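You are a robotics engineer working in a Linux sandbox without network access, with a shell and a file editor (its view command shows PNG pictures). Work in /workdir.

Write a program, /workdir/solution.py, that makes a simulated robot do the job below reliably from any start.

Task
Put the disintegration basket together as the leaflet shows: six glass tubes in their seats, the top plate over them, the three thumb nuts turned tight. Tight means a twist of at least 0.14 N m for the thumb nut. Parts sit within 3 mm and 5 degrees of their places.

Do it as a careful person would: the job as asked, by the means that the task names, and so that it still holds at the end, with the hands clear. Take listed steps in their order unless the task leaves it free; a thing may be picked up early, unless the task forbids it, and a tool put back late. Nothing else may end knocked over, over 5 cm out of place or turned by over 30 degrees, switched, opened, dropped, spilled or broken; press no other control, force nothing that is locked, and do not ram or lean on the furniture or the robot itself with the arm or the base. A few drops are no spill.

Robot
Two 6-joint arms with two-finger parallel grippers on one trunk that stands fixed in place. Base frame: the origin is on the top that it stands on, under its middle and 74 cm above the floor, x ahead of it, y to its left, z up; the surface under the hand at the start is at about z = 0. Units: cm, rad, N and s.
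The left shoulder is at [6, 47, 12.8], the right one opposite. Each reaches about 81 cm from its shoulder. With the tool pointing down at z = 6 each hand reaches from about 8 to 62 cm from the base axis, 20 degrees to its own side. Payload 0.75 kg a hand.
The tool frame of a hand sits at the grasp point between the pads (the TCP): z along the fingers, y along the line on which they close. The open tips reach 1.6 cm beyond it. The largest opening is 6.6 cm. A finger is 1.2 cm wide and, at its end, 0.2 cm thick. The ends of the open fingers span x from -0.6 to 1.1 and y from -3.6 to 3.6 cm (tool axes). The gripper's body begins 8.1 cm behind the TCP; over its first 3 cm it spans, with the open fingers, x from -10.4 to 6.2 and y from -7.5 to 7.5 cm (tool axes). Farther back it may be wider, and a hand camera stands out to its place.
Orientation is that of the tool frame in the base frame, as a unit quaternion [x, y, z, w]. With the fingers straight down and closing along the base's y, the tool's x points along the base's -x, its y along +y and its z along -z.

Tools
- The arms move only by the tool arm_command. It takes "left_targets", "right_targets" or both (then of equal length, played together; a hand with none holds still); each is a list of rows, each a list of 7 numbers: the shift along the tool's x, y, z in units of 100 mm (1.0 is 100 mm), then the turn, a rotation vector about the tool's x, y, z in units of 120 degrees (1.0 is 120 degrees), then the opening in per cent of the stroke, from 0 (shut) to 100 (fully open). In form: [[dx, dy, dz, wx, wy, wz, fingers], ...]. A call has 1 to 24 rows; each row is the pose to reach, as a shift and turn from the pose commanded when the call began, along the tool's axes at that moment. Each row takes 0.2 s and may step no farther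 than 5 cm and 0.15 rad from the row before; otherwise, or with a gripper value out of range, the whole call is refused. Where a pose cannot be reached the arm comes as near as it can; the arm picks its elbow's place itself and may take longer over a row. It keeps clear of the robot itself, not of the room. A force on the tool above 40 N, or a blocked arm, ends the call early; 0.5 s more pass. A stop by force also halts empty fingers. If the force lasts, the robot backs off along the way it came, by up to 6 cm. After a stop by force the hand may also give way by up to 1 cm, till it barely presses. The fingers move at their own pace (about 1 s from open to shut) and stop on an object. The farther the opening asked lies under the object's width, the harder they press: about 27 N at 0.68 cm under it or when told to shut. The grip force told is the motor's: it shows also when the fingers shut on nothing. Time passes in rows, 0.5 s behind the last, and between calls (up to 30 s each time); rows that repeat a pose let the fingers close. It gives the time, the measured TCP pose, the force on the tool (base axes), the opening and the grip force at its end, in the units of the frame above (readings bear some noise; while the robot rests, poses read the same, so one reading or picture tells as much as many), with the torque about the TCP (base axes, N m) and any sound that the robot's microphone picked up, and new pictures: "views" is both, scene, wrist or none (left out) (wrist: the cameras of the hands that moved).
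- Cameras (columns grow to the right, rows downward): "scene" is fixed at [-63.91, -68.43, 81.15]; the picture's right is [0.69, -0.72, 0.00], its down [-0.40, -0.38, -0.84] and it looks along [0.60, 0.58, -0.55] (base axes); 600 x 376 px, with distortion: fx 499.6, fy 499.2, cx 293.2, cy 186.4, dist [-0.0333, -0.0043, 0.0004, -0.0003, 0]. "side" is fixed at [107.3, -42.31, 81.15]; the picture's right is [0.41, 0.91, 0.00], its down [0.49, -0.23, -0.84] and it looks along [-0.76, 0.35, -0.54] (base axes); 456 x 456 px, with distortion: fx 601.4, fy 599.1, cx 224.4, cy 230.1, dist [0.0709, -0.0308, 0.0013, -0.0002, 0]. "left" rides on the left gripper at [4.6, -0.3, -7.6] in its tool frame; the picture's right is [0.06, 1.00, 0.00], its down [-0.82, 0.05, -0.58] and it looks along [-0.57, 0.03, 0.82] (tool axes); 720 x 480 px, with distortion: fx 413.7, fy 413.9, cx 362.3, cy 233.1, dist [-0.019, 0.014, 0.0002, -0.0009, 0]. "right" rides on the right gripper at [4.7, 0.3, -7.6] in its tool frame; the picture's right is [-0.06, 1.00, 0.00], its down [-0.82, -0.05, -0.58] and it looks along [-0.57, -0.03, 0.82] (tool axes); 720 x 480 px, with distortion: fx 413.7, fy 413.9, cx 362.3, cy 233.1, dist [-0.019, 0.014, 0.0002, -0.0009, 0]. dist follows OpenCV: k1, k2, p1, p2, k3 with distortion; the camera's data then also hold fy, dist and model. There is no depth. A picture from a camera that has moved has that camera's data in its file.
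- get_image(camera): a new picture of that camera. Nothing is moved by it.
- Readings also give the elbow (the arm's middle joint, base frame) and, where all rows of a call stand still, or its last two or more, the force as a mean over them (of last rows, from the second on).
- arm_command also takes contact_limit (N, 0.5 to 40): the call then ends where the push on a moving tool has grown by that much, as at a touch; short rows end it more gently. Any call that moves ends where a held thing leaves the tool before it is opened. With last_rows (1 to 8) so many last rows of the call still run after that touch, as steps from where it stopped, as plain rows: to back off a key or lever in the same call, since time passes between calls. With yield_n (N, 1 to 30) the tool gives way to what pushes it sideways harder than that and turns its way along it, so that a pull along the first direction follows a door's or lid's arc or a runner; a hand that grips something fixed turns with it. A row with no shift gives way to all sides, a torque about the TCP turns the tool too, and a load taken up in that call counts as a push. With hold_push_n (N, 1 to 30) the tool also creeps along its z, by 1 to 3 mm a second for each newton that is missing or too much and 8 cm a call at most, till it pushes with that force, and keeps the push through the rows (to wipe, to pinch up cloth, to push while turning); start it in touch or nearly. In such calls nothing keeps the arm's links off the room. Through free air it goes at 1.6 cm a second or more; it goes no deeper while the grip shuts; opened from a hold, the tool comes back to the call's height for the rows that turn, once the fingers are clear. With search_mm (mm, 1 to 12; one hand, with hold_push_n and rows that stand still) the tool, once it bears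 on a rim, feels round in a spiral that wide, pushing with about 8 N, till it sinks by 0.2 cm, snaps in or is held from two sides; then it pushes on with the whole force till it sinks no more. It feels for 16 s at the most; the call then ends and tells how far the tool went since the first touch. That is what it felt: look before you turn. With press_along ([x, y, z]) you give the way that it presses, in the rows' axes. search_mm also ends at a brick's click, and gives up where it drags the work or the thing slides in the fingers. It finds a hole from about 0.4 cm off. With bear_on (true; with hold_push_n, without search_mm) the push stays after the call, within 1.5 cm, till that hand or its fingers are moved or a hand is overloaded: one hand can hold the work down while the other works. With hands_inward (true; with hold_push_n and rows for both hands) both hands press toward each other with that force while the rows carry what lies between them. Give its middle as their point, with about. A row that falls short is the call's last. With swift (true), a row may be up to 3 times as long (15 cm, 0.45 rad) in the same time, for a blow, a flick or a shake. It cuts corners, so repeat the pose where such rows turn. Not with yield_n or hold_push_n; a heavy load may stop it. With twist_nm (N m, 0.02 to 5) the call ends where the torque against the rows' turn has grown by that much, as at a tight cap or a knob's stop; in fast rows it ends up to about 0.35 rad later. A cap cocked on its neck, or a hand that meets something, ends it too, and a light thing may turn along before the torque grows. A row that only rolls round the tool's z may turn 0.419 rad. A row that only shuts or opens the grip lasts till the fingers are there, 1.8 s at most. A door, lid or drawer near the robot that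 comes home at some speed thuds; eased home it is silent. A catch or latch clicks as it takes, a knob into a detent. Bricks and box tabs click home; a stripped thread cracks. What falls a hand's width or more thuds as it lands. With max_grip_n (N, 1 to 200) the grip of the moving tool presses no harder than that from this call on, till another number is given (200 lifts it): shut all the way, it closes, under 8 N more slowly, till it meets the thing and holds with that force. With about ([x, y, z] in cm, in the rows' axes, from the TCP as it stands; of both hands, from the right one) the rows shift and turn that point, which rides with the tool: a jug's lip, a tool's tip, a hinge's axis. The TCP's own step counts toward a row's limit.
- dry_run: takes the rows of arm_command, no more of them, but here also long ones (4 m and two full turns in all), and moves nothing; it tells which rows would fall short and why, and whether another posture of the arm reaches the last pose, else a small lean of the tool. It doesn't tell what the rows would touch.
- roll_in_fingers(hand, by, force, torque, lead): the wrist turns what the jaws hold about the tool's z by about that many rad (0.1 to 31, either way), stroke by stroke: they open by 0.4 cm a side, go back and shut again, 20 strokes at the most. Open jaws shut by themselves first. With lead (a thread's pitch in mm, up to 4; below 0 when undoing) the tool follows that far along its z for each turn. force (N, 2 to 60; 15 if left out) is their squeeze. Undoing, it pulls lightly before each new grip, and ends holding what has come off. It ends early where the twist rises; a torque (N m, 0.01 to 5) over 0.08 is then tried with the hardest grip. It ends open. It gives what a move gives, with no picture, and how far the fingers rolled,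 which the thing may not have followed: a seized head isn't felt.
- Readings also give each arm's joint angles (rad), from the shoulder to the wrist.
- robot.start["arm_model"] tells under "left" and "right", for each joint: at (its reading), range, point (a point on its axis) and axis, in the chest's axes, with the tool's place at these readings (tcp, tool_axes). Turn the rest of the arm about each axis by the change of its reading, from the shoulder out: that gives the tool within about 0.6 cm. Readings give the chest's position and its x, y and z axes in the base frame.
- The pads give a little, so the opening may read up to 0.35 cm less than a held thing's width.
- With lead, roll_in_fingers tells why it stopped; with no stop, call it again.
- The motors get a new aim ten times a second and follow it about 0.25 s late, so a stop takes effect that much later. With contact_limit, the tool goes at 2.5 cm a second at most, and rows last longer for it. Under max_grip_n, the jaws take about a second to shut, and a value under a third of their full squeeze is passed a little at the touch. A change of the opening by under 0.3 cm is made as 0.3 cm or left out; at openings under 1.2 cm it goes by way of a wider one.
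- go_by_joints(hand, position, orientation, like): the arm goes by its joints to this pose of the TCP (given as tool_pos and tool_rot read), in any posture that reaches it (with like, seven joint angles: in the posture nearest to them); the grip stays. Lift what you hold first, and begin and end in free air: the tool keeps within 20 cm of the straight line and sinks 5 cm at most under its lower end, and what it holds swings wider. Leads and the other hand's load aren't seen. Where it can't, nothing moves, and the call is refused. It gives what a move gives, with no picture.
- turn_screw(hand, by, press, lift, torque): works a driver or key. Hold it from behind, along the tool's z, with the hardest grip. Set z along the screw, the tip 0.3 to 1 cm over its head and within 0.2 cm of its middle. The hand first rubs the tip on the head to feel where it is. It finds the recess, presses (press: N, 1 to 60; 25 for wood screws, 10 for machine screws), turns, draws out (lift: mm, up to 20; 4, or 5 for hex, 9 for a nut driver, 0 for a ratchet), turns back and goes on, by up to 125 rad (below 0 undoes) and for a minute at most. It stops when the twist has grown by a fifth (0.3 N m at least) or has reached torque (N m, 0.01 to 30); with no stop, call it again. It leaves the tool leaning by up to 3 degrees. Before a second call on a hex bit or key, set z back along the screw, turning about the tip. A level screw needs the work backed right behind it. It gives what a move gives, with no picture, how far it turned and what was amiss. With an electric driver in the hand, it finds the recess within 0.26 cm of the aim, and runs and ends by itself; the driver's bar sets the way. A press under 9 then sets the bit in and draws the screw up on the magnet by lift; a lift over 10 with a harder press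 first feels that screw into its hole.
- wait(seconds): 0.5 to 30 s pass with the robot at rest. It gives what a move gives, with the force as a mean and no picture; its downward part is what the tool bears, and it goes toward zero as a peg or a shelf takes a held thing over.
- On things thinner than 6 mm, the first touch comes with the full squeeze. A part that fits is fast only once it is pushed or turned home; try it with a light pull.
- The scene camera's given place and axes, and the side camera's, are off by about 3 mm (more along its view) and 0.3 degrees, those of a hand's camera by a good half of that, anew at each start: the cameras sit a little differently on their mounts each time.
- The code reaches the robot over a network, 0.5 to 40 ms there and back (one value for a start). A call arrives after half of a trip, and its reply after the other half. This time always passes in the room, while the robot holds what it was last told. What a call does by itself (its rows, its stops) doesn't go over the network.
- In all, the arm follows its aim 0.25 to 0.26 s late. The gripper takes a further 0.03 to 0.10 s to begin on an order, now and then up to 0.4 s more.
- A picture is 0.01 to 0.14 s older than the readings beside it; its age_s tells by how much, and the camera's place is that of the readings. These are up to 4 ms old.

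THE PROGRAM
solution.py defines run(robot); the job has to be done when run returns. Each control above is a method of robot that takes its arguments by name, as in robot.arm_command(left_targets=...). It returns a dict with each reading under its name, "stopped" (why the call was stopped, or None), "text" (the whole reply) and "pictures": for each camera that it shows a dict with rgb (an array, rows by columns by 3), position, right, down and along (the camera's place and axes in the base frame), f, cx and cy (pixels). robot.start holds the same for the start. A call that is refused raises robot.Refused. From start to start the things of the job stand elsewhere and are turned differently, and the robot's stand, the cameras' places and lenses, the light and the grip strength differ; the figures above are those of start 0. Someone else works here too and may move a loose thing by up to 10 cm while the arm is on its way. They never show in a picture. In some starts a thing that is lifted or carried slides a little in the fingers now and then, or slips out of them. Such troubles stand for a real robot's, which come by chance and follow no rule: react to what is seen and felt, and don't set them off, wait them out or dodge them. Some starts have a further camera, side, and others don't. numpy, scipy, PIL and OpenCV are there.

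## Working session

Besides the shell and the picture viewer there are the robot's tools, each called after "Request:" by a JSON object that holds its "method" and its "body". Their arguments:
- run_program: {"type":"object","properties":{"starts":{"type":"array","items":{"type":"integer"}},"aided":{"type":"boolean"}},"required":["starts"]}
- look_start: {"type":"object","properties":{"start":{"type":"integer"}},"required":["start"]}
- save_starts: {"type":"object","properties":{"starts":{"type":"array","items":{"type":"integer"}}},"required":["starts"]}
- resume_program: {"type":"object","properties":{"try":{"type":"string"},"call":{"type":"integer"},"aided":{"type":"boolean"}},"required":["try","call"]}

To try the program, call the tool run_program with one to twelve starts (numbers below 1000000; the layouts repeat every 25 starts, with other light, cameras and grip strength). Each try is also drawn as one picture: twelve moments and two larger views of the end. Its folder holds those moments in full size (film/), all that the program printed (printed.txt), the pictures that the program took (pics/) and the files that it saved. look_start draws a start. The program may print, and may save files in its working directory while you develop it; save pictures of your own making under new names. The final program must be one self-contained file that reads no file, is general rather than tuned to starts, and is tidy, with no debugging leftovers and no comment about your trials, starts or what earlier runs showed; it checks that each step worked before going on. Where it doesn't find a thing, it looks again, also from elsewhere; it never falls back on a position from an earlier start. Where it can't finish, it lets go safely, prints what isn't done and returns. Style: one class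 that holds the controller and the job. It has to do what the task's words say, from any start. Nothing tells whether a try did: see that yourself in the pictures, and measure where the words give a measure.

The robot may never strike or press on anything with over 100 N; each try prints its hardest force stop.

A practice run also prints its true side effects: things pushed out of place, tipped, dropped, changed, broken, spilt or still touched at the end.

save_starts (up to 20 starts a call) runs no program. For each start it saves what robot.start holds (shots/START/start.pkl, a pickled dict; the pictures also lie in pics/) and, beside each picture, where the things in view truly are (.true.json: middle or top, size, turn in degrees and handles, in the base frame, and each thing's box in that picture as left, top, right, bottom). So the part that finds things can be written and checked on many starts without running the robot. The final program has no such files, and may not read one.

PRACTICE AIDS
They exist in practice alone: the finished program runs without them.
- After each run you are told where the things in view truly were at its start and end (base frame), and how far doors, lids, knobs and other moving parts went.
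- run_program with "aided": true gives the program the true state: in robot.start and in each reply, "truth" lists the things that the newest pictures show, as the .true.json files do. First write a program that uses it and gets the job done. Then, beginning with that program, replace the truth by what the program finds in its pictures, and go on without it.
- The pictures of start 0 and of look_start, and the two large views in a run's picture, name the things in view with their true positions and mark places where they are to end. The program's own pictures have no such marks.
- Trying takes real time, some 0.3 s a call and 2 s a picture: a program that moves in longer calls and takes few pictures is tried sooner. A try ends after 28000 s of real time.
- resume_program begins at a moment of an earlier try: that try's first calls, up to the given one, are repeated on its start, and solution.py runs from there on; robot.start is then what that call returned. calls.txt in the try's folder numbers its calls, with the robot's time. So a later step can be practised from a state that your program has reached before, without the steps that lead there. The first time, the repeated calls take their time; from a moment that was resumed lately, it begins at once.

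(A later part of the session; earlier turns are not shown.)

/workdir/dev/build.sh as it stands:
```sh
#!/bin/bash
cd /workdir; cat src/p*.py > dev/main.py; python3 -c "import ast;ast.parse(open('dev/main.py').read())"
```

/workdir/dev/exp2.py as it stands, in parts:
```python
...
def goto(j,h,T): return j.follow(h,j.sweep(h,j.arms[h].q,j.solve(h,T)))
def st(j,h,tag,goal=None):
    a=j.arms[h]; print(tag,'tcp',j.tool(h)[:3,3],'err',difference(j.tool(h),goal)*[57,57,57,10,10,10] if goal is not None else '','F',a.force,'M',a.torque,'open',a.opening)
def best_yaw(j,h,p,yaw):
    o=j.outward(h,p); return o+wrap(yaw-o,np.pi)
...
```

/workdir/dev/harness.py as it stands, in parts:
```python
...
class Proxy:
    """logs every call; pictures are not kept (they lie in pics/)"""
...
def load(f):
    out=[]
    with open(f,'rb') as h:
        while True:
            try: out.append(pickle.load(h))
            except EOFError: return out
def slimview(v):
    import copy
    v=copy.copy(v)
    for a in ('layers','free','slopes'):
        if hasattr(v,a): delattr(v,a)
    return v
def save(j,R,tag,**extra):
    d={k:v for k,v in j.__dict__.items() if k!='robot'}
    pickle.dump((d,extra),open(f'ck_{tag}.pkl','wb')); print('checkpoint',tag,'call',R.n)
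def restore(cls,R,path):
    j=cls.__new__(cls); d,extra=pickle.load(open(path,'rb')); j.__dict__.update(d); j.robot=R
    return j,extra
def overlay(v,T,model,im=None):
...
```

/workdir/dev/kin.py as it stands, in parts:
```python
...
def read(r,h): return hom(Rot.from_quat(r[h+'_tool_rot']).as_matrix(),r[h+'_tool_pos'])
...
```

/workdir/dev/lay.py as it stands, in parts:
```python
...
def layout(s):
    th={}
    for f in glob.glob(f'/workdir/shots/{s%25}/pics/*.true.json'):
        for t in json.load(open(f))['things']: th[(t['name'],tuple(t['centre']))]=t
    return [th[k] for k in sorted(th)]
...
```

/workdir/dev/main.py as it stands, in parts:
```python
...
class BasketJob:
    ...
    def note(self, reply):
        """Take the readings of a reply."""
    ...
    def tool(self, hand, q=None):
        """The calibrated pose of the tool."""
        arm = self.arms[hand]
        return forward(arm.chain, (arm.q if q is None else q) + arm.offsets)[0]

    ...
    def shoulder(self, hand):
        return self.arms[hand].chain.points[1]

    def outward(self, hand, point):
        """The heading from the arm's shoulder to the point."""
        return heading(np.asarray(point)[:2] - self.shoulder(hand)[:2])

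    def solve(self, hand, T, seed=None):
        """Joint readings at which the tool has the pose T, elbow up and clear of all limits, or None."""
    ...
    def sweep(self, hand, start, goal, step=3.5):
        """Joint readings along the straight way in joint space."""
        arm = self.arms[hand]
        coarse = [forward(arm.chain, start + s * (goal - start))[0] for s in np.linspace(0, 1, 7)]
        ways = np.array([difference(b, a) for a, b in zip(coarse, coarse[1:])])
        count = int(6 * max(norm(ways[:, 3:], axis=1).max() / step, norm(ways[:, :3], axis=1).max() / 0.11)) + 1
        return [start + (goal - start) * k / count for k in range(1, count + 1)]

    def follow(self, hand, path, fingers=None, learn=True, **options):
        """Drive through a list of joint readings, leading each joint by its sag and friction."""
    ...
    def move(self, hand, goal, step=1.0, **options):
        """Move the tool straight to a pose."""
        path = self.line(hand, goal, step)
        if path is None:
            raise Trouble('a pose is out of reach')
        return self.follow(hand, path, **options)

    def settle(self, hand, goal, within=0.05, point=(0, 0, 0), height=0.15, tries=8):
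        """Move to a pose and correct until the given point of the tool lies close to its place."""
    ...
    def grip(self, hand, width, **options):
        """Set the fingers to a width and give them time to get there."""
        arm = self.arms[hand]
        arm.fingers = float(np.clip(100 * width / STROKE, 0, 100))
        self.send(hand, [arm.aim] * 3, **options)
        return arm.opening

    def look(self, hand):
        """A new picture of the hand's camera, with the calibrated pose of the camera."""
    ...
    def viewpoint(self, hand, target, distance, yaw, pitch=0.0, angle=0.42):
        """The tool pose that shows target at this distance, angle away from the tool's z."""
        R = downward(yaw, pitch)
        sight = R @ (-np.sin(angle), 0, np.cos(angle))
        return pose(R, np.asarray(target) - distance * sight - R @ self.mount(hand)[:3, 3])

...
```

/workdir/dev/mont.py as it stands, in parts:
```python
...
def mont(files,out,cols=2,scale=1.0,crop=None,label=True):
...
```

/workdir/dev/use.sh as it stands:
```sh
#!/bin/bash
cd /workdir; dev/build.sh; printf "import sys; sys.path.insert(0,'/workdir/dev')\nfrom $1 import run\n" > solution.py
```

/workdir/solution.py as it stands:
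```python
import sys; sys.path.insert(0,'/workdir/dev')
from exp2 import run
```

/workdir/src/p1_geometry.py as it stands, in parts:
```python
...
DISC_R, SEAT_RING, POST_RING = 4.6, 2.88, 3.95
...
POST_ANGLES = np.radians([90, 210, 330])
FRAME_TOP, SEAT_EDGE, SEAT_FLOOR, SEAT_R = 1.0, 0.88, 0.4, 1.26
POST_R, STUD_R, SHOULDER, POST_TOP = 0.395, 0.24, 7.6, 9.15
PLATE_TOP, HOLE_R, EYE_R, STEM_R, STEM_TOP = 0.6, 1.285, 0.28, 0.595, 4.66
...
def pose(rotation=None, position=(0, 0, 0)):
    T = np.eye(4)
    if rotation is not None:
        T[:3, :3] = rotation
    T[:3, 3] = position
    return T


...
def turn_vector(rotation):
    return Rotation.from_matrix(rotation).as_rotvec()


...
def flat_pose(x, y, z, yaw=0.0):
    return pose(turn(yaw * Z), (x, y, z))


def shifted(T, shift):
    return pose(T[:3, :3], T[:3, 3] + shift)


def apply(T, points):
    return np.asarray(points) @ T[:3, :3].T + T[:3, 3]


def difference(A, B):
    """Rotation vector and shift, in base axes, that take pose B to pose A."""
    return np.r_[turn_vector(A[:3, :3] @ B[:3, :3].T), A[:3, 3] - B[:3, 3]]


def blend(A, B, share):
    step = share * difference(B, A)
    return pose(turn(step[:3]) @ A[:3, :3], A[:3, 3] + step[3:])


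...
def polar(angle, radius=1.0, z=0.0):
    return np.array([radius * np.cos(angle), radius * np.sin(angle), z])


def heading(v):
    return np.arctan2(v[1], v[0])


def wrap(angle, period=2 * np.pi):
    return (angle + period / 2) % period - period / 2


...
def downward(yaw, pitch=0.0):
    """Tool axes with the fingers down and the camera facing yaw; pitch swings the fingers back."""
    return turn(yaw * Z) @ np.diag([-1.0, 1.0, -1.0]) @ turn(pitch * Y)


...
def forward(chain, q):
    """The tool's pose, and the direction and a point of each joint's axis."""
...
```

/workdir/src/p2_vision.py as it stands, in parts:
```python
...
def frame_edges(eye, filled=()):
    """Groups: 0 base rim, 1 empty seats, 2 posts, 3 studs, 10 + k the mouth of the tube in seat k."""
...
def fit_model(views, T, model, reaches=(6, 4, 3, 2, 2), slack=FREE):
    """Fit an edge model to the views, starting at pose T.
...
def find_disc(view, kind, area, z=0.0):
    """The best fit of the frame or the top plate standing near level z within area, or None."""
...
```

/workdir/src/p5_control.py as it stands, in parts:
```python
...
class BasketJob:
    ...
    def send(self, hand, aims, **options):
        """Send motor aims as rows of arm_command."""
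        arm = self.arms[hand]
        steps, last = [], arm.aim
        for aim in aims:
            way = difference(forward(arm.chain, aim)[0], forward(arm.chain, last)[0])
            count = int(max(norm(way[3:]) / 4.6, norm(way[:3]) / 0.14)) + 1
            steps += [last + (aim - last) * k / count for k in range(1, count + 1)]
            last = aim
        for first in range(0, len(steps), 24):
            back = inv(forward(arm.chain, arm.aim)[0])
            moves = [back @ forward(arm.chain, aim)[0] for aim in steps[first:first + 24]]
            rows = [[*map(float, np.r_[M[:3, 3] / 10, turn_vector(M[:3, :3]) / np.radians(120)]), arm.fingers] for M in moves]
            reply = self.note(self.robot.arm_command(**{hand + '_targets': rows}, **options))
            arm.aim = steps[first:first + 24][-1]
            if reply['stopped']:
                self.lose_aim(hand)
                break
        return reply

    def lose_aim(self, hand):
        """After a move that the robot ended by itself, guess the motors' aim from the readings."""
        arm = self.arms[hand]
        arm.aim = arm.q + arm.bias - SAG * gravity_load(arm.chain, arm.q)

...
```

View /workdir/v/a.png

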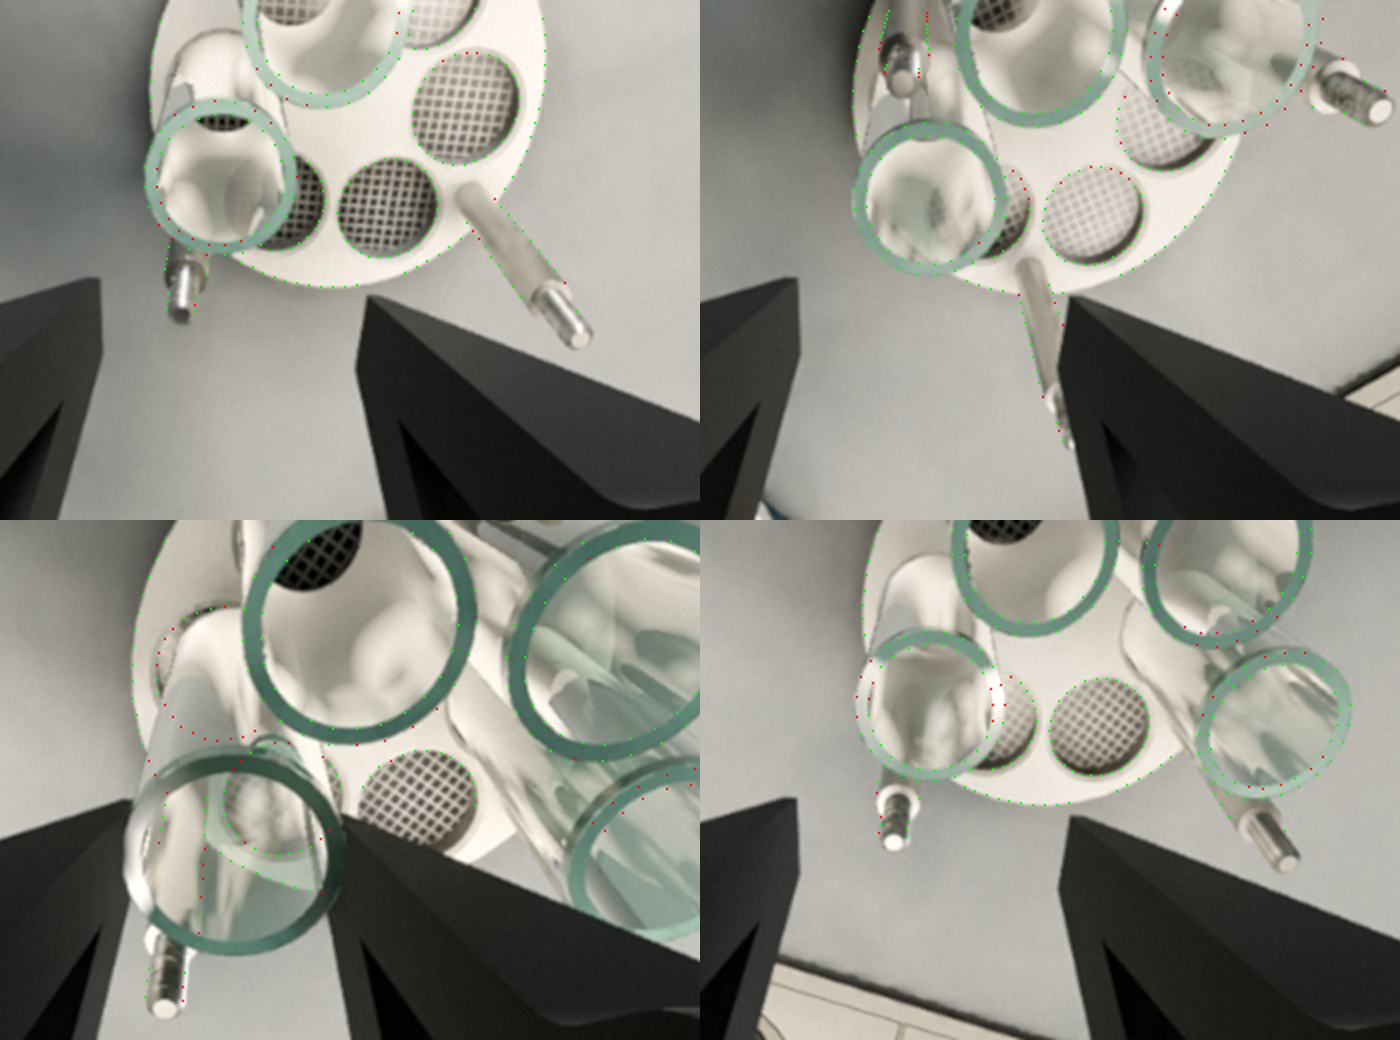

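```bash
cd /workdir && cat > dev/exp3.py <<'E'
from exp2 import *
def run(robot):
    R=Proxy(robot); j,_=restore(BasketJob,R,'/workdir/runs/009_start18/ck_tubes.pkl'); h='right'; V=[]
    import lay; L=lay.layout(18); c=np.array([t for t in L if t['name']=='basket top plate'][0]['centre']); c[2]=1.4
    fm=lambda e:frame_edges(e,range(4))
    def shot(kind,T,model,reach,slack=FREE):
        v=j.look(h); f=fit_model([v],T if not callable(T) else T(v),model,reach,slack); v.fit=(kind,f.pose); V.append(v); return v,f
    goto(j,h,j.viewpoint(h,c,22,j.outward(h,c))); v=j.look(h); f=find_disc(v,'plate',(c[0]-9,c[1]-9,c[0]+9,c[1]+9),0.8); P=f.pose; print('plate',P[:3,3],P[:3,2],f.score)
    F=j.frame; yF=j.outward(h,F[:3,3])
    goto(j,h,j.viewpoint(h,F[:3,3]+8*Z,16,yF,0,0.45)); v,f=shot('frame',F,fm,(12,8,6,4,2,2),LEVEL); F=f.pose; print('frame',F[:3,3],f.score,f.groups)
    yP=j.outward(h,P[:3,3]); k=wrap(heading(F[:3,0])-heading(P[:3,0])-(yF-yP),2*np.pi/3); yP-=k/2; yF+=k/2
    G=pose(downward(yP),apply(P,STEM_TOP*Z))@pose(None,(-0.4,0,2.2-1.7)); j.arms[h].fingers=50
    goto(j,h,shifted(G,10*Z)); j.move(h,shifted(G,4*Z)); v,f=shot('plate',P,plate_edges,(8,6,4,2,2)); P=f.pose; print('plate',P[:3,3],P[:3,2],f.score)
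    G=pose(downward(yP),apply(P,STEM_TOP*Z))@pose(None,(-0.4,0,2.2-1.7)); j.settle(h,G,0.08); j.grip(h,0); st(j,h,'gripped',G)
    H=inv(j.tool(h))@P; j.move(h,shifted(G,12*Z),2.0); v,f=shot('plate',lambda v:v.tool@H,plate_edges,(10,8,6,4,2,2)); H=inv(v.tool)@f.pose; print('held',H[:3,3],H[:3,2],f.score,f.count,f.groups); st(j,h,'lifted')
    y=heading(f.pose[:3,0])+yF-yP; y+=wrap(heading(F[:3,0])-y,2*np.pi/3)
    at=lambda z:flat_pose(F[0,3],F[1,3],F[2,3]+z,y)@inv(H)
    goto(j,h,at(12)); j.move(h,at(9.8)); j.settle(h,at(9.6),0.04,H[:3,3]); st(j,h,'settled',at(9.6))
    v,f=shot('plate',lambda v:v.tool@H,plate_edges,(4,2,2)); print('held',(inv(v.tool)@f.pose)[:3,3],f.score)
    save(j,R,'hover',H=H,F=F,y=y)
    for z in (9.0,8.5,8.0,7.6,7.2,6.8):
        j.move(h,at(z),0.2,learn=False); st(j,h,f'z{z}',at(z)); v,f=shot('plate',lambda v:v.tool@H,plate_edges,(6,4,2,2)); print('   in frame',apply(inv(F),f.pose[:3,3]),f.pose[:3,2],(inv(v.tool)@f.pose)[:3,3],f.score)
    j.grip(h,3.0); j.move(h,shifted(j.tool(h),6*Z)); v,f=shot('plate',f.pose,plate_edges,(6,4,2,2)); print('left',apply(inv(F),f.pose[:3,3]),f.pose[:3,2],f.score,f.groups)
    j.plate=f.pose
    for yaw,pitch in ((0,0),(0,-0.6),(0.7,-0.9)):
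        q=j.solve(h,j.viewpoint(h,F[:3,3]+8*Z,16,yF+yaw,pitch,0.45))
        if q is not None: j.follow(h,j.sweep(h,j.arms[h].q,q)); v,f=shot('plate',j.plate,plate_edges,(6,4,2,2)); print('see',apply(inv(F),f.pose[:3,3]),f.score)
    goto(j,h,pose(downward(1.0),(19,-22,22)))
    save(j,R,'plate',F=F); pickle.dump([slimview(v) for v in V],open('views.pkl','wb'))
E
dev/use.sh exp3; head -5 runs/009_start18/calls.txt | cut -c1-200; tail -2 runs/009_start18/calls.txt | cut -c1-200
```

```text
1 1.4 s go_by_joints
2 2.9 s go_by_joints
3 4.5 s go_by_joints
4 5.2 s arm_command
5 5.3 s get_image
136 166.9 s get_image
137 170.0 s arm_command
```

Request:
{"method": "resume_program", "body": {"try": "009_start18", "call": 137, "aided": true}}

```text
start 18: the program ran to its end; ended at 217 s after 43 calls; force stops 0; side effects: none; picture: runs/010_start18/film.png
truly, at the start (base frame, cm): basket frame middle [20.6, -0.5, 4.6], turned -14.0 degrees; basket tube middle [13.4, 34.4, 3.9], turned 34.0 degrees; basket tube middle [20.2, 24.0, 4.7], turned -152.0 degrees; basket tube middle [16.6, 15.2, 4.7], turned -173.0 degrees; basket tube middle [29.9, 21.3, 1.2], turned -90.0 degrees; basket tube middle [8.2, 24.9, 1.3], turned -86.0 degrees; basket tube middle [23.8, 13.0, 3.9], turned -53.0 degrees; basket top plate middle [23.0, -19.0, 3.2], turned 58.0 degrees; thumb nut middle [10.1, -31.0, 0.6], turned -5.0 degrees; thumb nut middle [21.6, -36.5, 0.6], turned 63.0 degrees; thumb nut middle [23.8, -30.4, 1.4], turned -140.0 degrees; basket leaflet middle [43.0, 6.1, 13.3], turned -92.0 degrees; basket tube holder middle [20.0, 23.5, 1.0], turned -90.0 degrees; top plate holder middle [21.2, -24.7, 0.4], turned -88.0 degrees
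truly, at the end (base frame, cm): basket frame middle [20.7, -0.8, 4.6], turned -14.0 degrees; basket tube middle [19.8, 1.9, 4.3], turned 110.0 degrees; basket tube middle [17.9, -0.1, 4.3], turned 160.0 degrees; basket tube middle [18.7, -2.9, 4.3], turned -148.0 degrees; basket tube middle [29.9, 21.3, 1.2], turned -90.0 degrees; basket tube middle [8.2, 24.9, 1.3], turned -86.0 degrees; basket tube middle [21.5, -3.6, 4.3], turned 25.0 degrees; basket top plate middle [20.7, -0.8, 9.9], turned 106.0 degrees; thumb nut middle [10.1, -31.0, 0.6], turned -5.0 degrees; thumb nut middle [21.6, -36.5, 0.6], turned 63.0 degrees; thumb nut middle [23.8, -30.4, 1.4], turned -140.0 degrees; top plate holder middle [21.2, -24.7, 0.4], turned -88.0 degrees; basket tube holder middle [20.0, 23.5, 1.0], turned -90.0 degrees; basket leaflet middle [43.0, 6.1, 13.3], turned -92.0 degrees
ate [ 23.14 -19.16   0.68] [-0.  0.  1.] 0.9936305732484076
frame [20.8  -0.89 -0.1 ] 0.8473520249221184 {0: np.float64(1.0), 1: np.float64(0.92), 2: np.float64(0.696969696969697), 3: np.float64(0.6666666666666666), 10: np.float64(0.5625), 11: np.float64(0.9166666666666666), 12: np.float64(1.0), 13: np.float64(0.875)}
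plate [ 23.14 -19.17   0.73] [0. 0. 1.] 1.0
gripped tcp [ 23.49 -18.98   4.76] err [-0.02  0.04 -0.01  0.46 -0.85 -1.3 ] F [1.  2.1 5.7] M [-0.14  0.21 -0.01] open 1.06
held [ 0.29 -0.11  4.05] [-0.   -0.01 -1.  ] 0.6338028169014085 142 {0: np.float64(0.8787878787878788), 1: np.float64(0.5783132530120482), 2: np.float64(0.5)}
lifted tcp [ 23.36 -18.95  16.92] err  F [ 1.1  1.7 -7.2] M [ 0.23 -0.29 -0.01] open 1.06
settled tcp [20.68 -0.59 13.5 ] err [ 0.11  0.08  0.    0.14  0.11 -0.59] F [-0.4  2.   2.8] M [-0.04 -0.07 -0.06] open 1.06
held [ 0.3  -0.11  4.06] 0.7394366197183099
checkpoint hover call 21
z9.0 tcp [20.85 -0.62 12.96] err [-0.02 -0.07 -0.38  1.86 -0.21  0.02] F [-2.5 -8.3  0.4] M [0.15 0.04 0.01] open 1.06
   in frame [-0.13 -0.01  9.01] [-0. -0.  1.] [ 0.3  -0.11  4.06] 0.7746478873239436
z8.5 tcp [20.75 -0.59 12.47] err [ 0.01 -0.12 -0.12  0.8   0.07  0.12] F [2.  1.5 5. ] M [-0.27  0.09  0.02] open 1.06
   in frame [-0.06  0.1   8.52] [-0.01 -0.    1.  ] [ 0.3  -0.11  4.06] 0.8028169014084507
z8.0 tcp [20.74 -0.57 12.02] err [-0.03 -0.1  -0.1   0.79  0.25  0.63] F [0.2 0.5 4.4] M [-0.29  0.06 -0.04] open 1.06
   in frame [-0.02  0.06  8.07] [-0.01 -0.    1.  ] [ 0.3  -0.11  4.06] 0.723404255319149
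z7.6 tcp [20.72 -0.6  11.58] err [-0.02 -0.1  -0.03  0.57  0.02  0.23] F [0.5 1.5 4.7] M [-0.28  0.03 -0.03] open 1.06
   in frame [-0.06  0.09  7.61] [-0.01 -0.01  1.  ] [ 0.31 -0.11  4.06] 0.7021276595744681
z7.2 tcp [20.76 -0.62 11.45] err [ 0.06 -0.1   0.03  0.9  -0.26  2.91] F [ 1.7  9.6 11.8] M [-0.47  0.09  0.03] open 1.06
   in frame [-0.06  0.12  7.52] [-0. -0.  1.] [ 0.32 -0.08  4.06] 0.6571428571428571
z6.8 tcp [20.79 -0.55 11.4 ] err [ 0.36 -0.2   0.02  1.27  0.51  6.45] F [ 2.   5.1 14.4] M [-0.41  0.08  0.03] open 1.06
   in frame [-0.04  0.03  7.46] [0. 0. 1.] [ 0.34 -0.08  4.05] 0.6950354609929078
left [-0.03  0.03  7.47] [0. 0. 1.] 0.8723404255319149 {0: np.float64(1.0), 1: np.float64(0.9202898550724637), 2: np.float64(0.41935483870967744), 3: np.float64(0.9375)}
see [-0.02  0.04  7.43] 0.8054298642533937
see [-0.03  0.01  7.5 ] 0.8688524590163934
see [-0.18 -0.02  7.52] 0.8682170542635659
checkpoint plate call 43
```

```bash
cd /workdir && cat > /tmp/o1.py <<'E'
import sys; sys.path.insert(0,'/workdir/dev')
from main import *; from harness import *; from mont import mont
import pickle,main
V=pickle.load(open('runs/010_start18/views.pkl','rb'))
print(len(V))
ims=[overlay(V[i],V[i].fit[1],plate_edges if V[i].fit[0]=='plate' else lambda e:frame_edges(e,range(4)))[:380] for i in (0,3,10,13)]
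mont(ims,'v/a.png',2,1.0)
E
python3 /tmp/o1.py
```

```text
14
```

View /workdir/v/a.png

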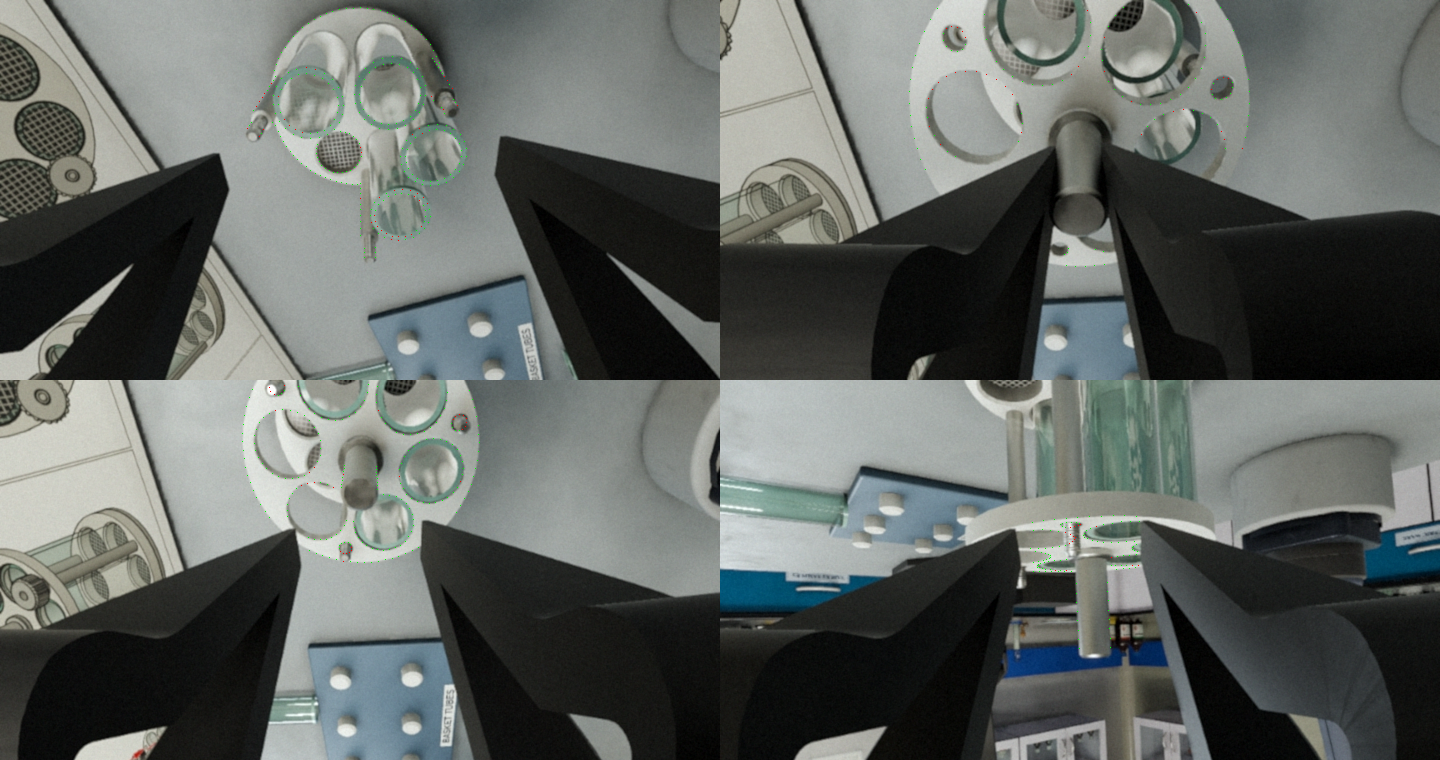

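```bash
cd /workdir && sed -i 's/SHOULDER, POST_TOP = 0.395, 0.24, 7.6, 9.15/SHOULDER, POST_TOP = 0.395, 0.24, 7.55, 9.15/' src/p1_geometry.py && cat > dev/exp4.py <<'E'
from exp2 import *
def run(robot):
    R=Proxy(robot); j,x=restore(BasketJob,R,'/workdir/runs/010_start18/ck_plate.pkl'); h='right'; V=[]
    def shot(kind,T,model,reach,slack=FREE):
        v=j.look(h); f=fit_model([v],T if not callable(T) else T(v),model,reach,slack); v.fit=(kind,f.pose); V.append(v); return v,f
    c=np.array([23.95,-30.55,0.7]); o=j.outward(h,c); j.arms[h].fingers=55
    for yaw,pitch,d in ((0,0,14),(1.2,0,14),(0,-0.6,13),(0.3,-0.9,14)):
        q=j.solve(h,j.viewpoint(h,c+Z,d,o+yaw,pitch,0.35))
        if q is None: continue
        j.follow(h,j.sweep(h,j.arms[h].q,q)); v,f=shot('nut',flat_pose(*c),nut_edges,(10,8,6,4,2,2),LEVEL); print('nut',f.pose[:3,3],f.score,f.groups)
        if yaw==0 and pitch==0: N=f.pose
    G=pose(downward(o),N[:3,3]+(0.3+1.7)*Z)
    goto(j,h,shifted(G,6*Z)); j.move(h,shifted(G,2*Z)); v,f=shot('nut',N,nut_edges,(8,6,4,2,2),LEVEL); N=f.pose; print('nut',N[:3,3],f.score)
    G=pose(downward(o),N[:3,3]+(0.3+1.7)*Z); j.settle(h,G,0.05,height=0.08); j.grip(h,0); st(j,h,'gripped',G); H=inv(j.tool(h))@N
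    j.move(h,shifted(G,14*Z),2.5); v,f=shot('nut',lambda v:v.tool@H,nut_edges,(8,6,4,2,2),[.03,.03,.01,1,1,.2]); H=inv(v.tool)@f.pose; print('held',H[:3,3],H[:3,2],f.score)
    P=j.plate; studs=[apply(P,polar(a,POST_RING)) for a in POST_ANGLES]; s=min(studs,key=lambda p:norm(p[:2]-j.shoulder(h)[:2])); print('stud',s)
    yaw=best_yaw(j,h,s,heading(s-P[:3,3])); Rg=downward(yaw); at=lambda z:pose(Rg,(s[0],s[1],P[2,3]+z))@pose(None,-H[:3,3])
    goto(j,h,at(7)); v,f=shot('plate',P,plate_edges,(8,6,4,2,2),[.003,.003,.2,5,5,.1]); print('plate',f.pose[:3,3],P[:3,3],f.score,f.count)
    s=apply(f.pose@inv(P),s); P=f.pose
    j.move(h,at(2.2)); j.settle(h,at(1.9),0.04,H[:3,3]); st(j,h,'settled',at(1.9)); v,f=shot('plate',P,plate_edges,(8,6,4,2,2),[.003,.003,.2,5,5,.1]); print('plate',f.pose[:3,3],f.score,f.count)
    save(j,R,'hover',H=H,P=P,s=s,Rg=Rg)
    for z in (1.6,1.4,1.2,1.0,0.8):
        j.move(h,at(z),0.2,learn=False); st(j,h,f'z{z}',at(z))
    v,f=shot('nut',lambda v:v.tool@H,nut_edges,(8,6,4,2,2),[.03,.03,.01,1,1,.2]); print('held',(inv(v.tool)@f.pose)[:3,3],'nut over plate',f.pose[:3,3]-s)
    save(j,R,'touch',H=H,P=P,s=s,Rg=Rg)
    for k in range(3):
        r=j.note(R.roll_in_fingers(hand=h,by=12.0,lead=0.8,force=15)); print(r['text'][:700] if k==0 else r['text'][:150]); st(j,h,'rolled'); v,f=shot('plate',P,plate_edges,(8,6,4,2,2),[.003,.003,.2,5,5,.1]); print('plate',f.pose[:3,3],f.score)
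    pickle.dump([slimview(v) for v in V],open('views.pkl','wb'))
E
dev/use.sh exp4; tail -1 runs/010_start18/calls.txt
```

```text
180 216.9 s arm_command
```

Request:
{"method": "resume_program", "body": {"try": "010_start18", "call": 180, "aided": true}}

```text
start 18: the program crashed; ended at 226 s after 9 calls; force stops 0; side effects: none; picture: runs/011_start18/film.png
truly, at the start (base frame, cm): basket frame middle [20.6, -0.5, 4.6], turned -14.0 degrees; basket tube middle [13.4, 34.4, 3.9], turned 34.0 degrees; basket tube middle [20.2, 24.0, 4.7], turned -152.0 degrees; basket tube middle [16.6, 15.2, 4.7], turned -173.0 degrees; basket tube middle [29.9, 21.3, 1.2], turned -90.0 degrees; basket tube middle [8.2, 24.9, 1.3], turned -86.0 degrees; basket tube middle [23.8, 13.0, 3.9], turned -53.0 degrees; basket top plate middle [23.0, -19.0, 3.2], turned 58.0 degrees; thumb nut middle [10.1, -31.0, 0.6], turned -5.0 degrees; thumb nut middle [21.6, -36.5, 0.6], turned 63.0 degrees; thumb nut middle [23.8, -30.4, 1.4], turned -140.0 degrees; basket leaflet middle [43.0, 6.1, 13.3], turned -92.0 degrees; basket tube holder middle [20.0, 23.5, 1.0], turned -90.0 degrees; top plate holder middle [21.2, -24.7, 0.4], turned -88.0 degrees
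truly, at the end (base frame, cm): basket frame middle [20.7, -0.8, 4.6], turned -14.0 degrees; basket tube middle [19.8, 1.9, 4.3], turned 110.0 degrees; basket tube middle [17.9, -0.1, 4.3], turned 160.0 degrees; basket tube middle [18.7, -2.9, 4.3], turned -148.0 degrees; basket tube middle [29.9, 21.3, 1.2], turned -90.0 degrees; basket tube middle [8.2, 24.9, 1.3], turned -86.0 degrees; basket tube middle [21.5, -3.6, 4.3], turned 25.0 degrees; basket top plate middle [20.7, -0.8, 9.9], turned 106.0 degrees; thumb nut middle [10.1, -31.0, 0.6], turned -5.0 degrees; thumb nut middle [21.6, -36.5, 0.6], turned 63.0 degrees; thumb nut middle [23.8, -30.4, 1.4], turned -140.0 degrees; top plate holder middle [21.2, -24.7, 0.4], turned -88.0 degrees; basket tube holder middle [20.0, 23.5, 1.0], turned -90.0 degrees; basket leaflet middle [43.0, 6.1, 13.3], turned -92.0 degrees
nut [ 23.87 -30.61   0.73] 1.0 {0: np.float64(1.0), 1: np.float64(1.0)}
nut [ 23.91 -30.61   0.72] 0.9038461538461539 {0: np.float64(0.8611111111111112), 1: np.float64(1.0)}
nut [ 23.85 -30.58   0.73] 0.9423076923076923 {0: np.float64(0.9166666666666666), 1: np.float64(1.0)}
nut [ 23.88 -30.59   0.71] 0.9230769230769231 {0: np.float64(0.8888888888888888), 1: np.float64(1.0)}
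Traceback (most recent call last):
  File "/workdir/dev/exp4.py", line 13, in run
    goto(j,h,shifted(G,6*Z)); j.move(h,shifted(G,2*Z)); v,f=shot('nut',N,nut_edges,(8,6,4,2,2),LEVEL); N=f.pose; print('nut',N[:3,3],f.score)
    ~~~~^^^^^^^^^^^^^^^^^^^^
  File "/workdir/dev/exp2.py", line 3, in goto
    def goto(j,h,T): return j.follow(h,j.sweep(h,j.arms[h].q,j.solve(h,T)))
                            ~~~~~~~~^^^^^^^^^^^^^^^^^^^^^^^^^^^^^^^^^^^^^^^
  File "/workdir/dev/main.py", line 600, in follow
    reply = self.send(hand, aims + [aim], **options)
  File "/workdir/dev/main.py", line 618, in send
    reply = self.note(self.robot.arm_command(**{hand + '_targets': rows}, **options))
                      ~~~~~~~~~~~~~~~~~~~~~~^^^^^^^^^^^^^^^^^^^^^^^^^^^^^^^^^^^^^^^^
  File "/workdir/dev/harness.py", line 15, in call
    try: r=getattr(s.r,name)(**k)
           ~~~~~~~~~~~~~~~~~^^^^^
Refused: row 1 steps farther than a row can; nothing moved
```

```bash
cd /workdir && python3 - <<'E'
import sys; sys.path.insert(0,'dev')
from harness import *
np.set_printoptions(precision=3,suppress=True,linewidth=200)
L=load('runs/011_start18/log.pkl'); n,k,r=L[-1]; a=np.array(k['right_targets']); print(a[:3]); print(np.linalg.norm(a[:3,:3],axis=1)*10,np.linalg.norm(a[:3,3:6],axis=1)*2.094)
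print([x[2].get('right_joint angles') for x in L])
E
```

```text
[[ 0.167  0.238  0.032 -0.061  0.088  0.048 55.   ]
 [ 0.313  0.33   0.013 -0.071  0.177  0.08  55.   ]
 [ 0.371  0.299 -0.004 -0.04   0.244  0.098 55.   ]]
[2.927 4.548 4.765] [0.245 0.433 0.557]
[[1.082, -0.262, 0.0, 1.868, 0.023, 1.539, 0.089], [0.728, -0.227, 0.0, 2.363, 0.028, 1.023, -0.009], None, [0.723, -0.222, 0.0, 2.356, 0.026, 1.023, -1.213], None, [0.705, -0.661, 0.0, 2.861, 0.084, 0.335, -0.077], None, [0.646, -0.646, 0.0, 2.88, 0.169, 0.384, -0.23], None, None]
```

```bash
cd /workdir && python3 - <<'E'
s=open('src/p5_control.py').read()
a=s.index("        steps, last = [], arm.aim"); b=s.index("            if reply['stopped']:\n                self.lose_aim(hand)\n                break")
s=s[:a]+'''        begin = last = forward(arm.chain, arm.aim)[0]
        steps = []
        for aim in aims:
            goal = forward(arm.chain, aim)[0]
            way = difference(goal, last)
            count = int(max(norm(way[3:]) / 4.8, norm(way[:3]) / 0.145)) + 1
            steps += [blend(last, goal, k / count) for k in range(1, count + 1)]
            last = goal
        arm.aim = aims[-1]
        for first in range(0, len(steps), 24):
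            moves = [inv(begin) @ T for T in steps[first:first + 24]]
            rows = [[*map(float, np.r_[M[:3, 3] / 10, turn_vector(M[:3, :3]) / np.radians(120)]), arm.fingers] for M in moves]
            reply = self.note(self.robot.arm_command(**{hand + '_targets': rows}, **options))
            begin = begin @ moves[-1]
'''+s[b:]
open('src/p5_control.py','w').write(s)
E
sed -i 's/((0,0,14),(1.2,0,14),(0,-0.6,13),(0.3,-0.9,14))/((0,0,14),(0,-0.5,13))/' dev/exp4.py; dev/use.sh exp4; python3 -c "
import pickle,numpy as np
st=pickle.load(open('shots/0/start.pkl','rb')); m=st['arm_model']['right']
for k in m: print(k,np.round(m[k],2).tolist())"
```

```text
at [0.99, 0.85, 0.0, 0.26, 0.0, 2.05, 0.98]
range [[-3.05, 3.05], [-1.82, 1.22], [0.0, 0.0], [0.03, 3.11], [-3.05, 3.05], [-1.83, 2.2], [-3.05, 3.05]]
point [[6.0, -47.0, -4.8], [6.0, -47.0, 0.0], [6.0, -47.0, 0.0], [20.53, -24.94, 15.42], [30.38, -9.98, 24.31], [35.31, -2.49, 28.75], [35.22, -2.62, 18.27]]
axis [[0.0, 0.0, 1.0], [-0.84, 0.55, 0.0], [0.0, 0.0, 0.0], [-0.84, 0.55, 0.0], [0.49, 0.75, 0.44], [-0.84, 0.55, 0.0], [-0.01, -0.01, -1.0]]Traceback (most recent call last):
  File "<string>", line 4, in <module>
    for k in m: print(k,np.round(m[k],2).tolist())
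                        ~~~~~~~~^^^^^^^^
    return _wrapfunc(a, 'round', decimals=decimals, out=out)
    return _wrapit(obj, method, *args, **kwds)
    result = getattr(arr, method)(*args, **kwds)
numpy._core._exceptions._UFuncOutputCastingError: Cannot cast ufunc 'multiply' output from dtype('float64') to dtype('bool') with casting rule 'same_kind'
```

Request:
{"method": "resume_program", "body": {"try": "010_start18", "call": 180, "aided": true}}

```text
start 18: the program ran to its end; ended at 343 s after 35 calls; force stops 0; side effects: db nut2 is still touched; picture: runs/012_start18/film.png
truly, at the start (base frame, cm): basket frame middle [20.6, -0.5, 4.6], turned -14.0 degrees; basket tube middle [13.4, 34.4, 3.9], turned 34.0 degrees; basket tube middle [20.2, 24.0, 4.7], turned -152.0 degrees; basket tube middle [16.6, 15.2, 4.7], turned -173.0 degrees; basket tube middle [29.9, 21.3, 1.2], turned -90.0 degrees; basket tube middle [8.2, 24.9, 1.3], turned -86.0 degrees; basket tube middle [23.8, 13.0, 3.9], turned -53.0 degrees; basket top plate middle [23.0, -19.0, 3.2], turned 58.0 degrees; thumb nut middle [10.1, -31.0, 0.6], turned -5.0 degrees; thumb nut middle [21.6, -36.5, 0.6], turned 63.0 degrees; thumb nut middle [23.8, -30.4, 1.4], turned -140.0 degrees; basket leaflet middle [43.0, 6.1, 13.3], turned -92.0 degrees; basket tube holder middle [20.0, 23.5, 1.0], turned -90.0 degrees; top plate holder middle [21.2, -24.7, 0.4], turned -88.0 degrees
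truly, at the end (base frame, cm): basket frame middle [20.4, -1.0, 4.6], turned -13.0 degrees; basket tube middle [19.6, 1.8, 4.3], turned 110.0 degrees; basket tube middle [17.6, -0.4, 4.3], turned 161.0 degrees; basket tube middle [18.4, -3.1, 4.3], turned -148.0 degrees; basket tube middle [29.9, 21.3, 1.2], turned -90.0 degrees; basket tube middle [8.2, 24.9, 1.3], turned -86.0 degrees; basket tube middle [21.2, -3.8, 4.3], turned 26.0 degrees; basket top plate middle [20.4, -1.0, 9.9], turned 107.0 degrees; thumb nut middle [10.1, -31.0, 0.6], turned -5.0 degrees; thumb nut middle [21.6, -36.5, 0.6], turned 63.0 degrees; thumb nut middle [16.7, -2.1, 9.2], turned -22.0 degrees; basket tube holder middle [20.0, 23.5, 1.0], turned -90.0 degrees; top plate holder middle [21.2, -24.7, 0.4], turned -88.0 degrees; basket leaflet middle [43.0, 6.1, 13.3], turned -92.0 degrees
0.27 -0.93] F [2.  1.1 4.1] M [-0.05  0.16 -0.05] open 1.82
held [-0.11 -0.11  1.95] [-0.    0.01 -1.  ] 0.7804878048780488
stud [16.97 -2.06  7.38]
plate [20.81 -0.94  7.38] [20.76 -0.97  7.38] 0.627906976744186 129
settled tcp [16.87 -1.94 11.19] err [ 0.04  0.    0.02 -0.16  0.48 -0.34] F [-2.  -6.1 -0.7] M [ 0.17 -0.01  0.02] open 1.82
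plate [20.8  -0.96  7.38] 0.6103896103896104 77
checkpoint hover call 23
z1.6 tcp [16.87 -1.93 11.04] err [ 0.13 -0.02  0.03 -0.17  0.59  1.13] F [0.7 0.6 4.2] M [-0.27  0.09  0.02] open 1.82
z1.4 tcp [16.87 -1.95 10.8 ] err [ 0.15 -0.03  0.02 -0.09  0.45  0.76] F [-0.2  0.3  4.4] M [-0.32  0.09  0.04] open 1.82
z1.2 tcp [16.86 -2.   10.58] err [ 0.16 -0.03  0.02 -0.28 -0.1   0.62] F [-0.6 -1.3  4. ] M [-0.23  0.06  0.04] open 1.82
z1.0 tcp [16.82 -2.   10.46] err [ 0.08 -0.04  0.08 -0.61 -0.1   1.36] F [0.4 1.4 6.7] M [-0.31  0.01  0.  ] open 1.82
z0.8 tcp [16.82 -2.   10.46] err [ 0.06 -0.13 -0.2  -0.6  -0.1   3.36] F [-0.4 -3.3  6.5] M [-0.06  0.12  0.03] open 1.82
held [-0.08 -0.11  1.89] nut over plate [-0.09  0.03  1.18]
checkpoint touch call 29
clock: 277.7
left_tool_pos: [18.51, 27.62, 24.64]
left_tool_rot: [0.481, 0.877, -0.009, -0.006]
left_contact_force: [0.4, -1.0, 1.0]
left_ft_torque: [0.01, -0.03, -0.03]
left_opening: 3.23
left_grasp_force: 0.1
left_joint angles: [0.979, -0.421, 0.0, 1.925, 0.021, 1.641, -0.024]
left_elbow: [2.21, 52.69, 42.6]
right_tool_pos: [16.73, -2.24, 10.69]
right_tool_rot: [0.605, 0.796, -0.015, -0.007]
right_contact_force: [-0.4, -0.2, -0.3]
right_ft_torque: [-0.3, 0.07, 0.02]
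right_opening: 1.85
right_grasp_force: 13.0
right_joint angles: [1.325, 0.408, 0.0, 1.408, 0.026, 1.347, 2.618]
right_elbow: [10.2, -30.21, 38.0]
chest position: [-0.0, 0.0, 12.8]
chest axes: [[1.0, 0.0, 0.0], [0.0, 1.0, 0.0], 
rolled tcp [16.84 -2.05 10.42] err  F [-0.4 -0.2 -0.3] M [-0.3   0.07  0.02] open 1.85
plate [20.75 -1.01  7.18] 0.16326530612244897
clock: 315.1
left_tool_pos: [18.51, 27.62, 24.64]
left_tool_rot: [0.482, 0.876, -0.009, -0.006]
left_contact_force: [-0.4, 0.8, 0.5]
left_ft_torque: [
rolled tcp [16.83 -2.1  10.41] err  F [0.7 3.  1.5] M [-0.33  0.06  0.08] open 1.91
plate [20.76 -0.99  7.3 ] 0.20610687022900764
clock: 342.9
left_tool_pos: [18.51, 27.62, 24.64]
left_tool_rot: [0.482, 0.876, -0.009, -0.006]
left_contact_force: [-0.5, 0.5, -0.2]
left_ft_torque: 
rolled tcp [16.75 -2.21 10.41] err  F [0.8 3.3 0.8] M [-0.3   0.03  0.02] open 1.88
plate [20.84 -0.95  7.28] 0.16666666666666666
```

```bash
cd /workdir && head -6 runs/012_start18/printed.txt; tail -8 runs/012_start18/calls.txt; cat > /tmp/o1.py <<'E'
import sys; sys.path.insert(0,'/workdir/dev')
from main import *; from harness import *; from mont import mont
import pickle,main
for n,k,r in load('runs/012_start18/log.pkl'):
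    if n=='roll_in_fingers': print({a:b for a,b in r.items() if not a.startswith(('left','chest','truth','text'))}); print(r['text'].split('chest axes')[1][60:600])
V=pickle.load(open('runs/012_start18/views.pkl','rb'))
print(len(V))
ims=[cv2.resize(overlay(V[i],V[i].fit[1],plate_edges if V[i].fit[0]=='plate' else nut_edges)[:240,240:480],None,fx=2,fy=2,interpolation=cv2.INTER_CUBIC) for i in (0,1,3,5,6,9)]
mont(ims,'v/a.png',3,1.0)
E
python3 /tmp/o1.py
```

```text
nut [ 23.87 -30.61   0.73] 1.0 {0: np.float64(1.0), 1: np.float64(1.0)}
nut [ 23.87 -30.57   0.71] 1.0 {0: np.float64(1.0), 1: np.float64(1.0)}
nut [ 23.85 -30.57   0.74] 1.0
gripped tcp [ 23.86 -30.59   2.65] err [-0.15  0.19  0.1   0.07 -0.27 -0.93] F [2.  1.1 4.1] M [-0.05  0.16 -0.05] open 1.82
held [-0.11 -0.11  1.95] [-0.    0.01 -1.  ] 0.7804878048780488
stud [16.97 -2.06  7.38]
208 246.3 s arm_command
209 246.4 s get_image
210 277.7 s roll_in_fingers
211 277.8 s get_image
212 315.1 s roll_in_fingers
213 315.2 s get_image
214 342.9 s roll_in_fingers
215 343.0 s get_image
{'stopped': 'the arm has no room for the strokes', 'clock': 277.7, 'right_tool_pos': [16.73, -2.24, 10.69], 'right_tool_rot': [0.605, 0.796, -0.015, -0.007], 'right_contact_force': [-0.4, -0.2, -0.3], 'right_ft_torque': [-0.3, 0.07, 0.02], 'right_opening': 1.85, 'right_grasp_force': 13.0, 'right_joint angles': [1.325, 0.408, 0.0, 1.408, 0.026, 1.347, 2.618], 'right_elbow': [10.2, -30.21, 38.0], 'fingers rolled': 2.199, 'strokes': 5, 'pictures': {}}
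s rolled: 2.199
strokes: 5
stopped: the arm has no room for the strokes
{'stopped': 'the arm has no room for the strokes', 'clock': 315.1, 'right_tool_pos': [16.72, -2.29, 10.69], 'right_tool_rot': [0.691, 0.722, -0.017, -0.007], 'right_contact_force': [0.7, 3.0, 1.5], 'right_ft_torque': [-0.33, 0.06, 0.08], 'right_opening': 1.91, 'right_grasp_force': 13.0, 'right_joint angles': [1.323, 0.407, 0.0, 1.412, 0.03, 1.346, 2.843], 'right_elbow': [10.29, -30.2, 38.02], 'fingers rolled': 1.082, 'strokes': 4, 'pictures': {}}
s rolled: 1.082
strokes: 4
stopped: the arm has no room for the strokes
{'stopped': 'the arm has no room for the strokes', 'clock': 342.9, 'right_tool_pos': [16.64, -2.4, 10.69], 'right_tool_rot': [0.707, 0.707, -0.02, -0.007], 'right_contact_force': [0.8, 3.3, 0.8], 'right_ft_torque': [-0.3, 0.03, 0.02], 'right_opening': 1.88, 'right_grasp_force': 12.6, 'right_joint angles': [1.321, 0.407, 0.0, 1.412, 0.033, 1.349, 2.883], 'right_elbow': [10.29, -30.2, 38.02], 'fingers rolled': 0.576, 'strokes': 3, 'pictures': {}}
s rolled: 0.576
strokes: 3
stopped: the arm has no room for the strokes
10
```

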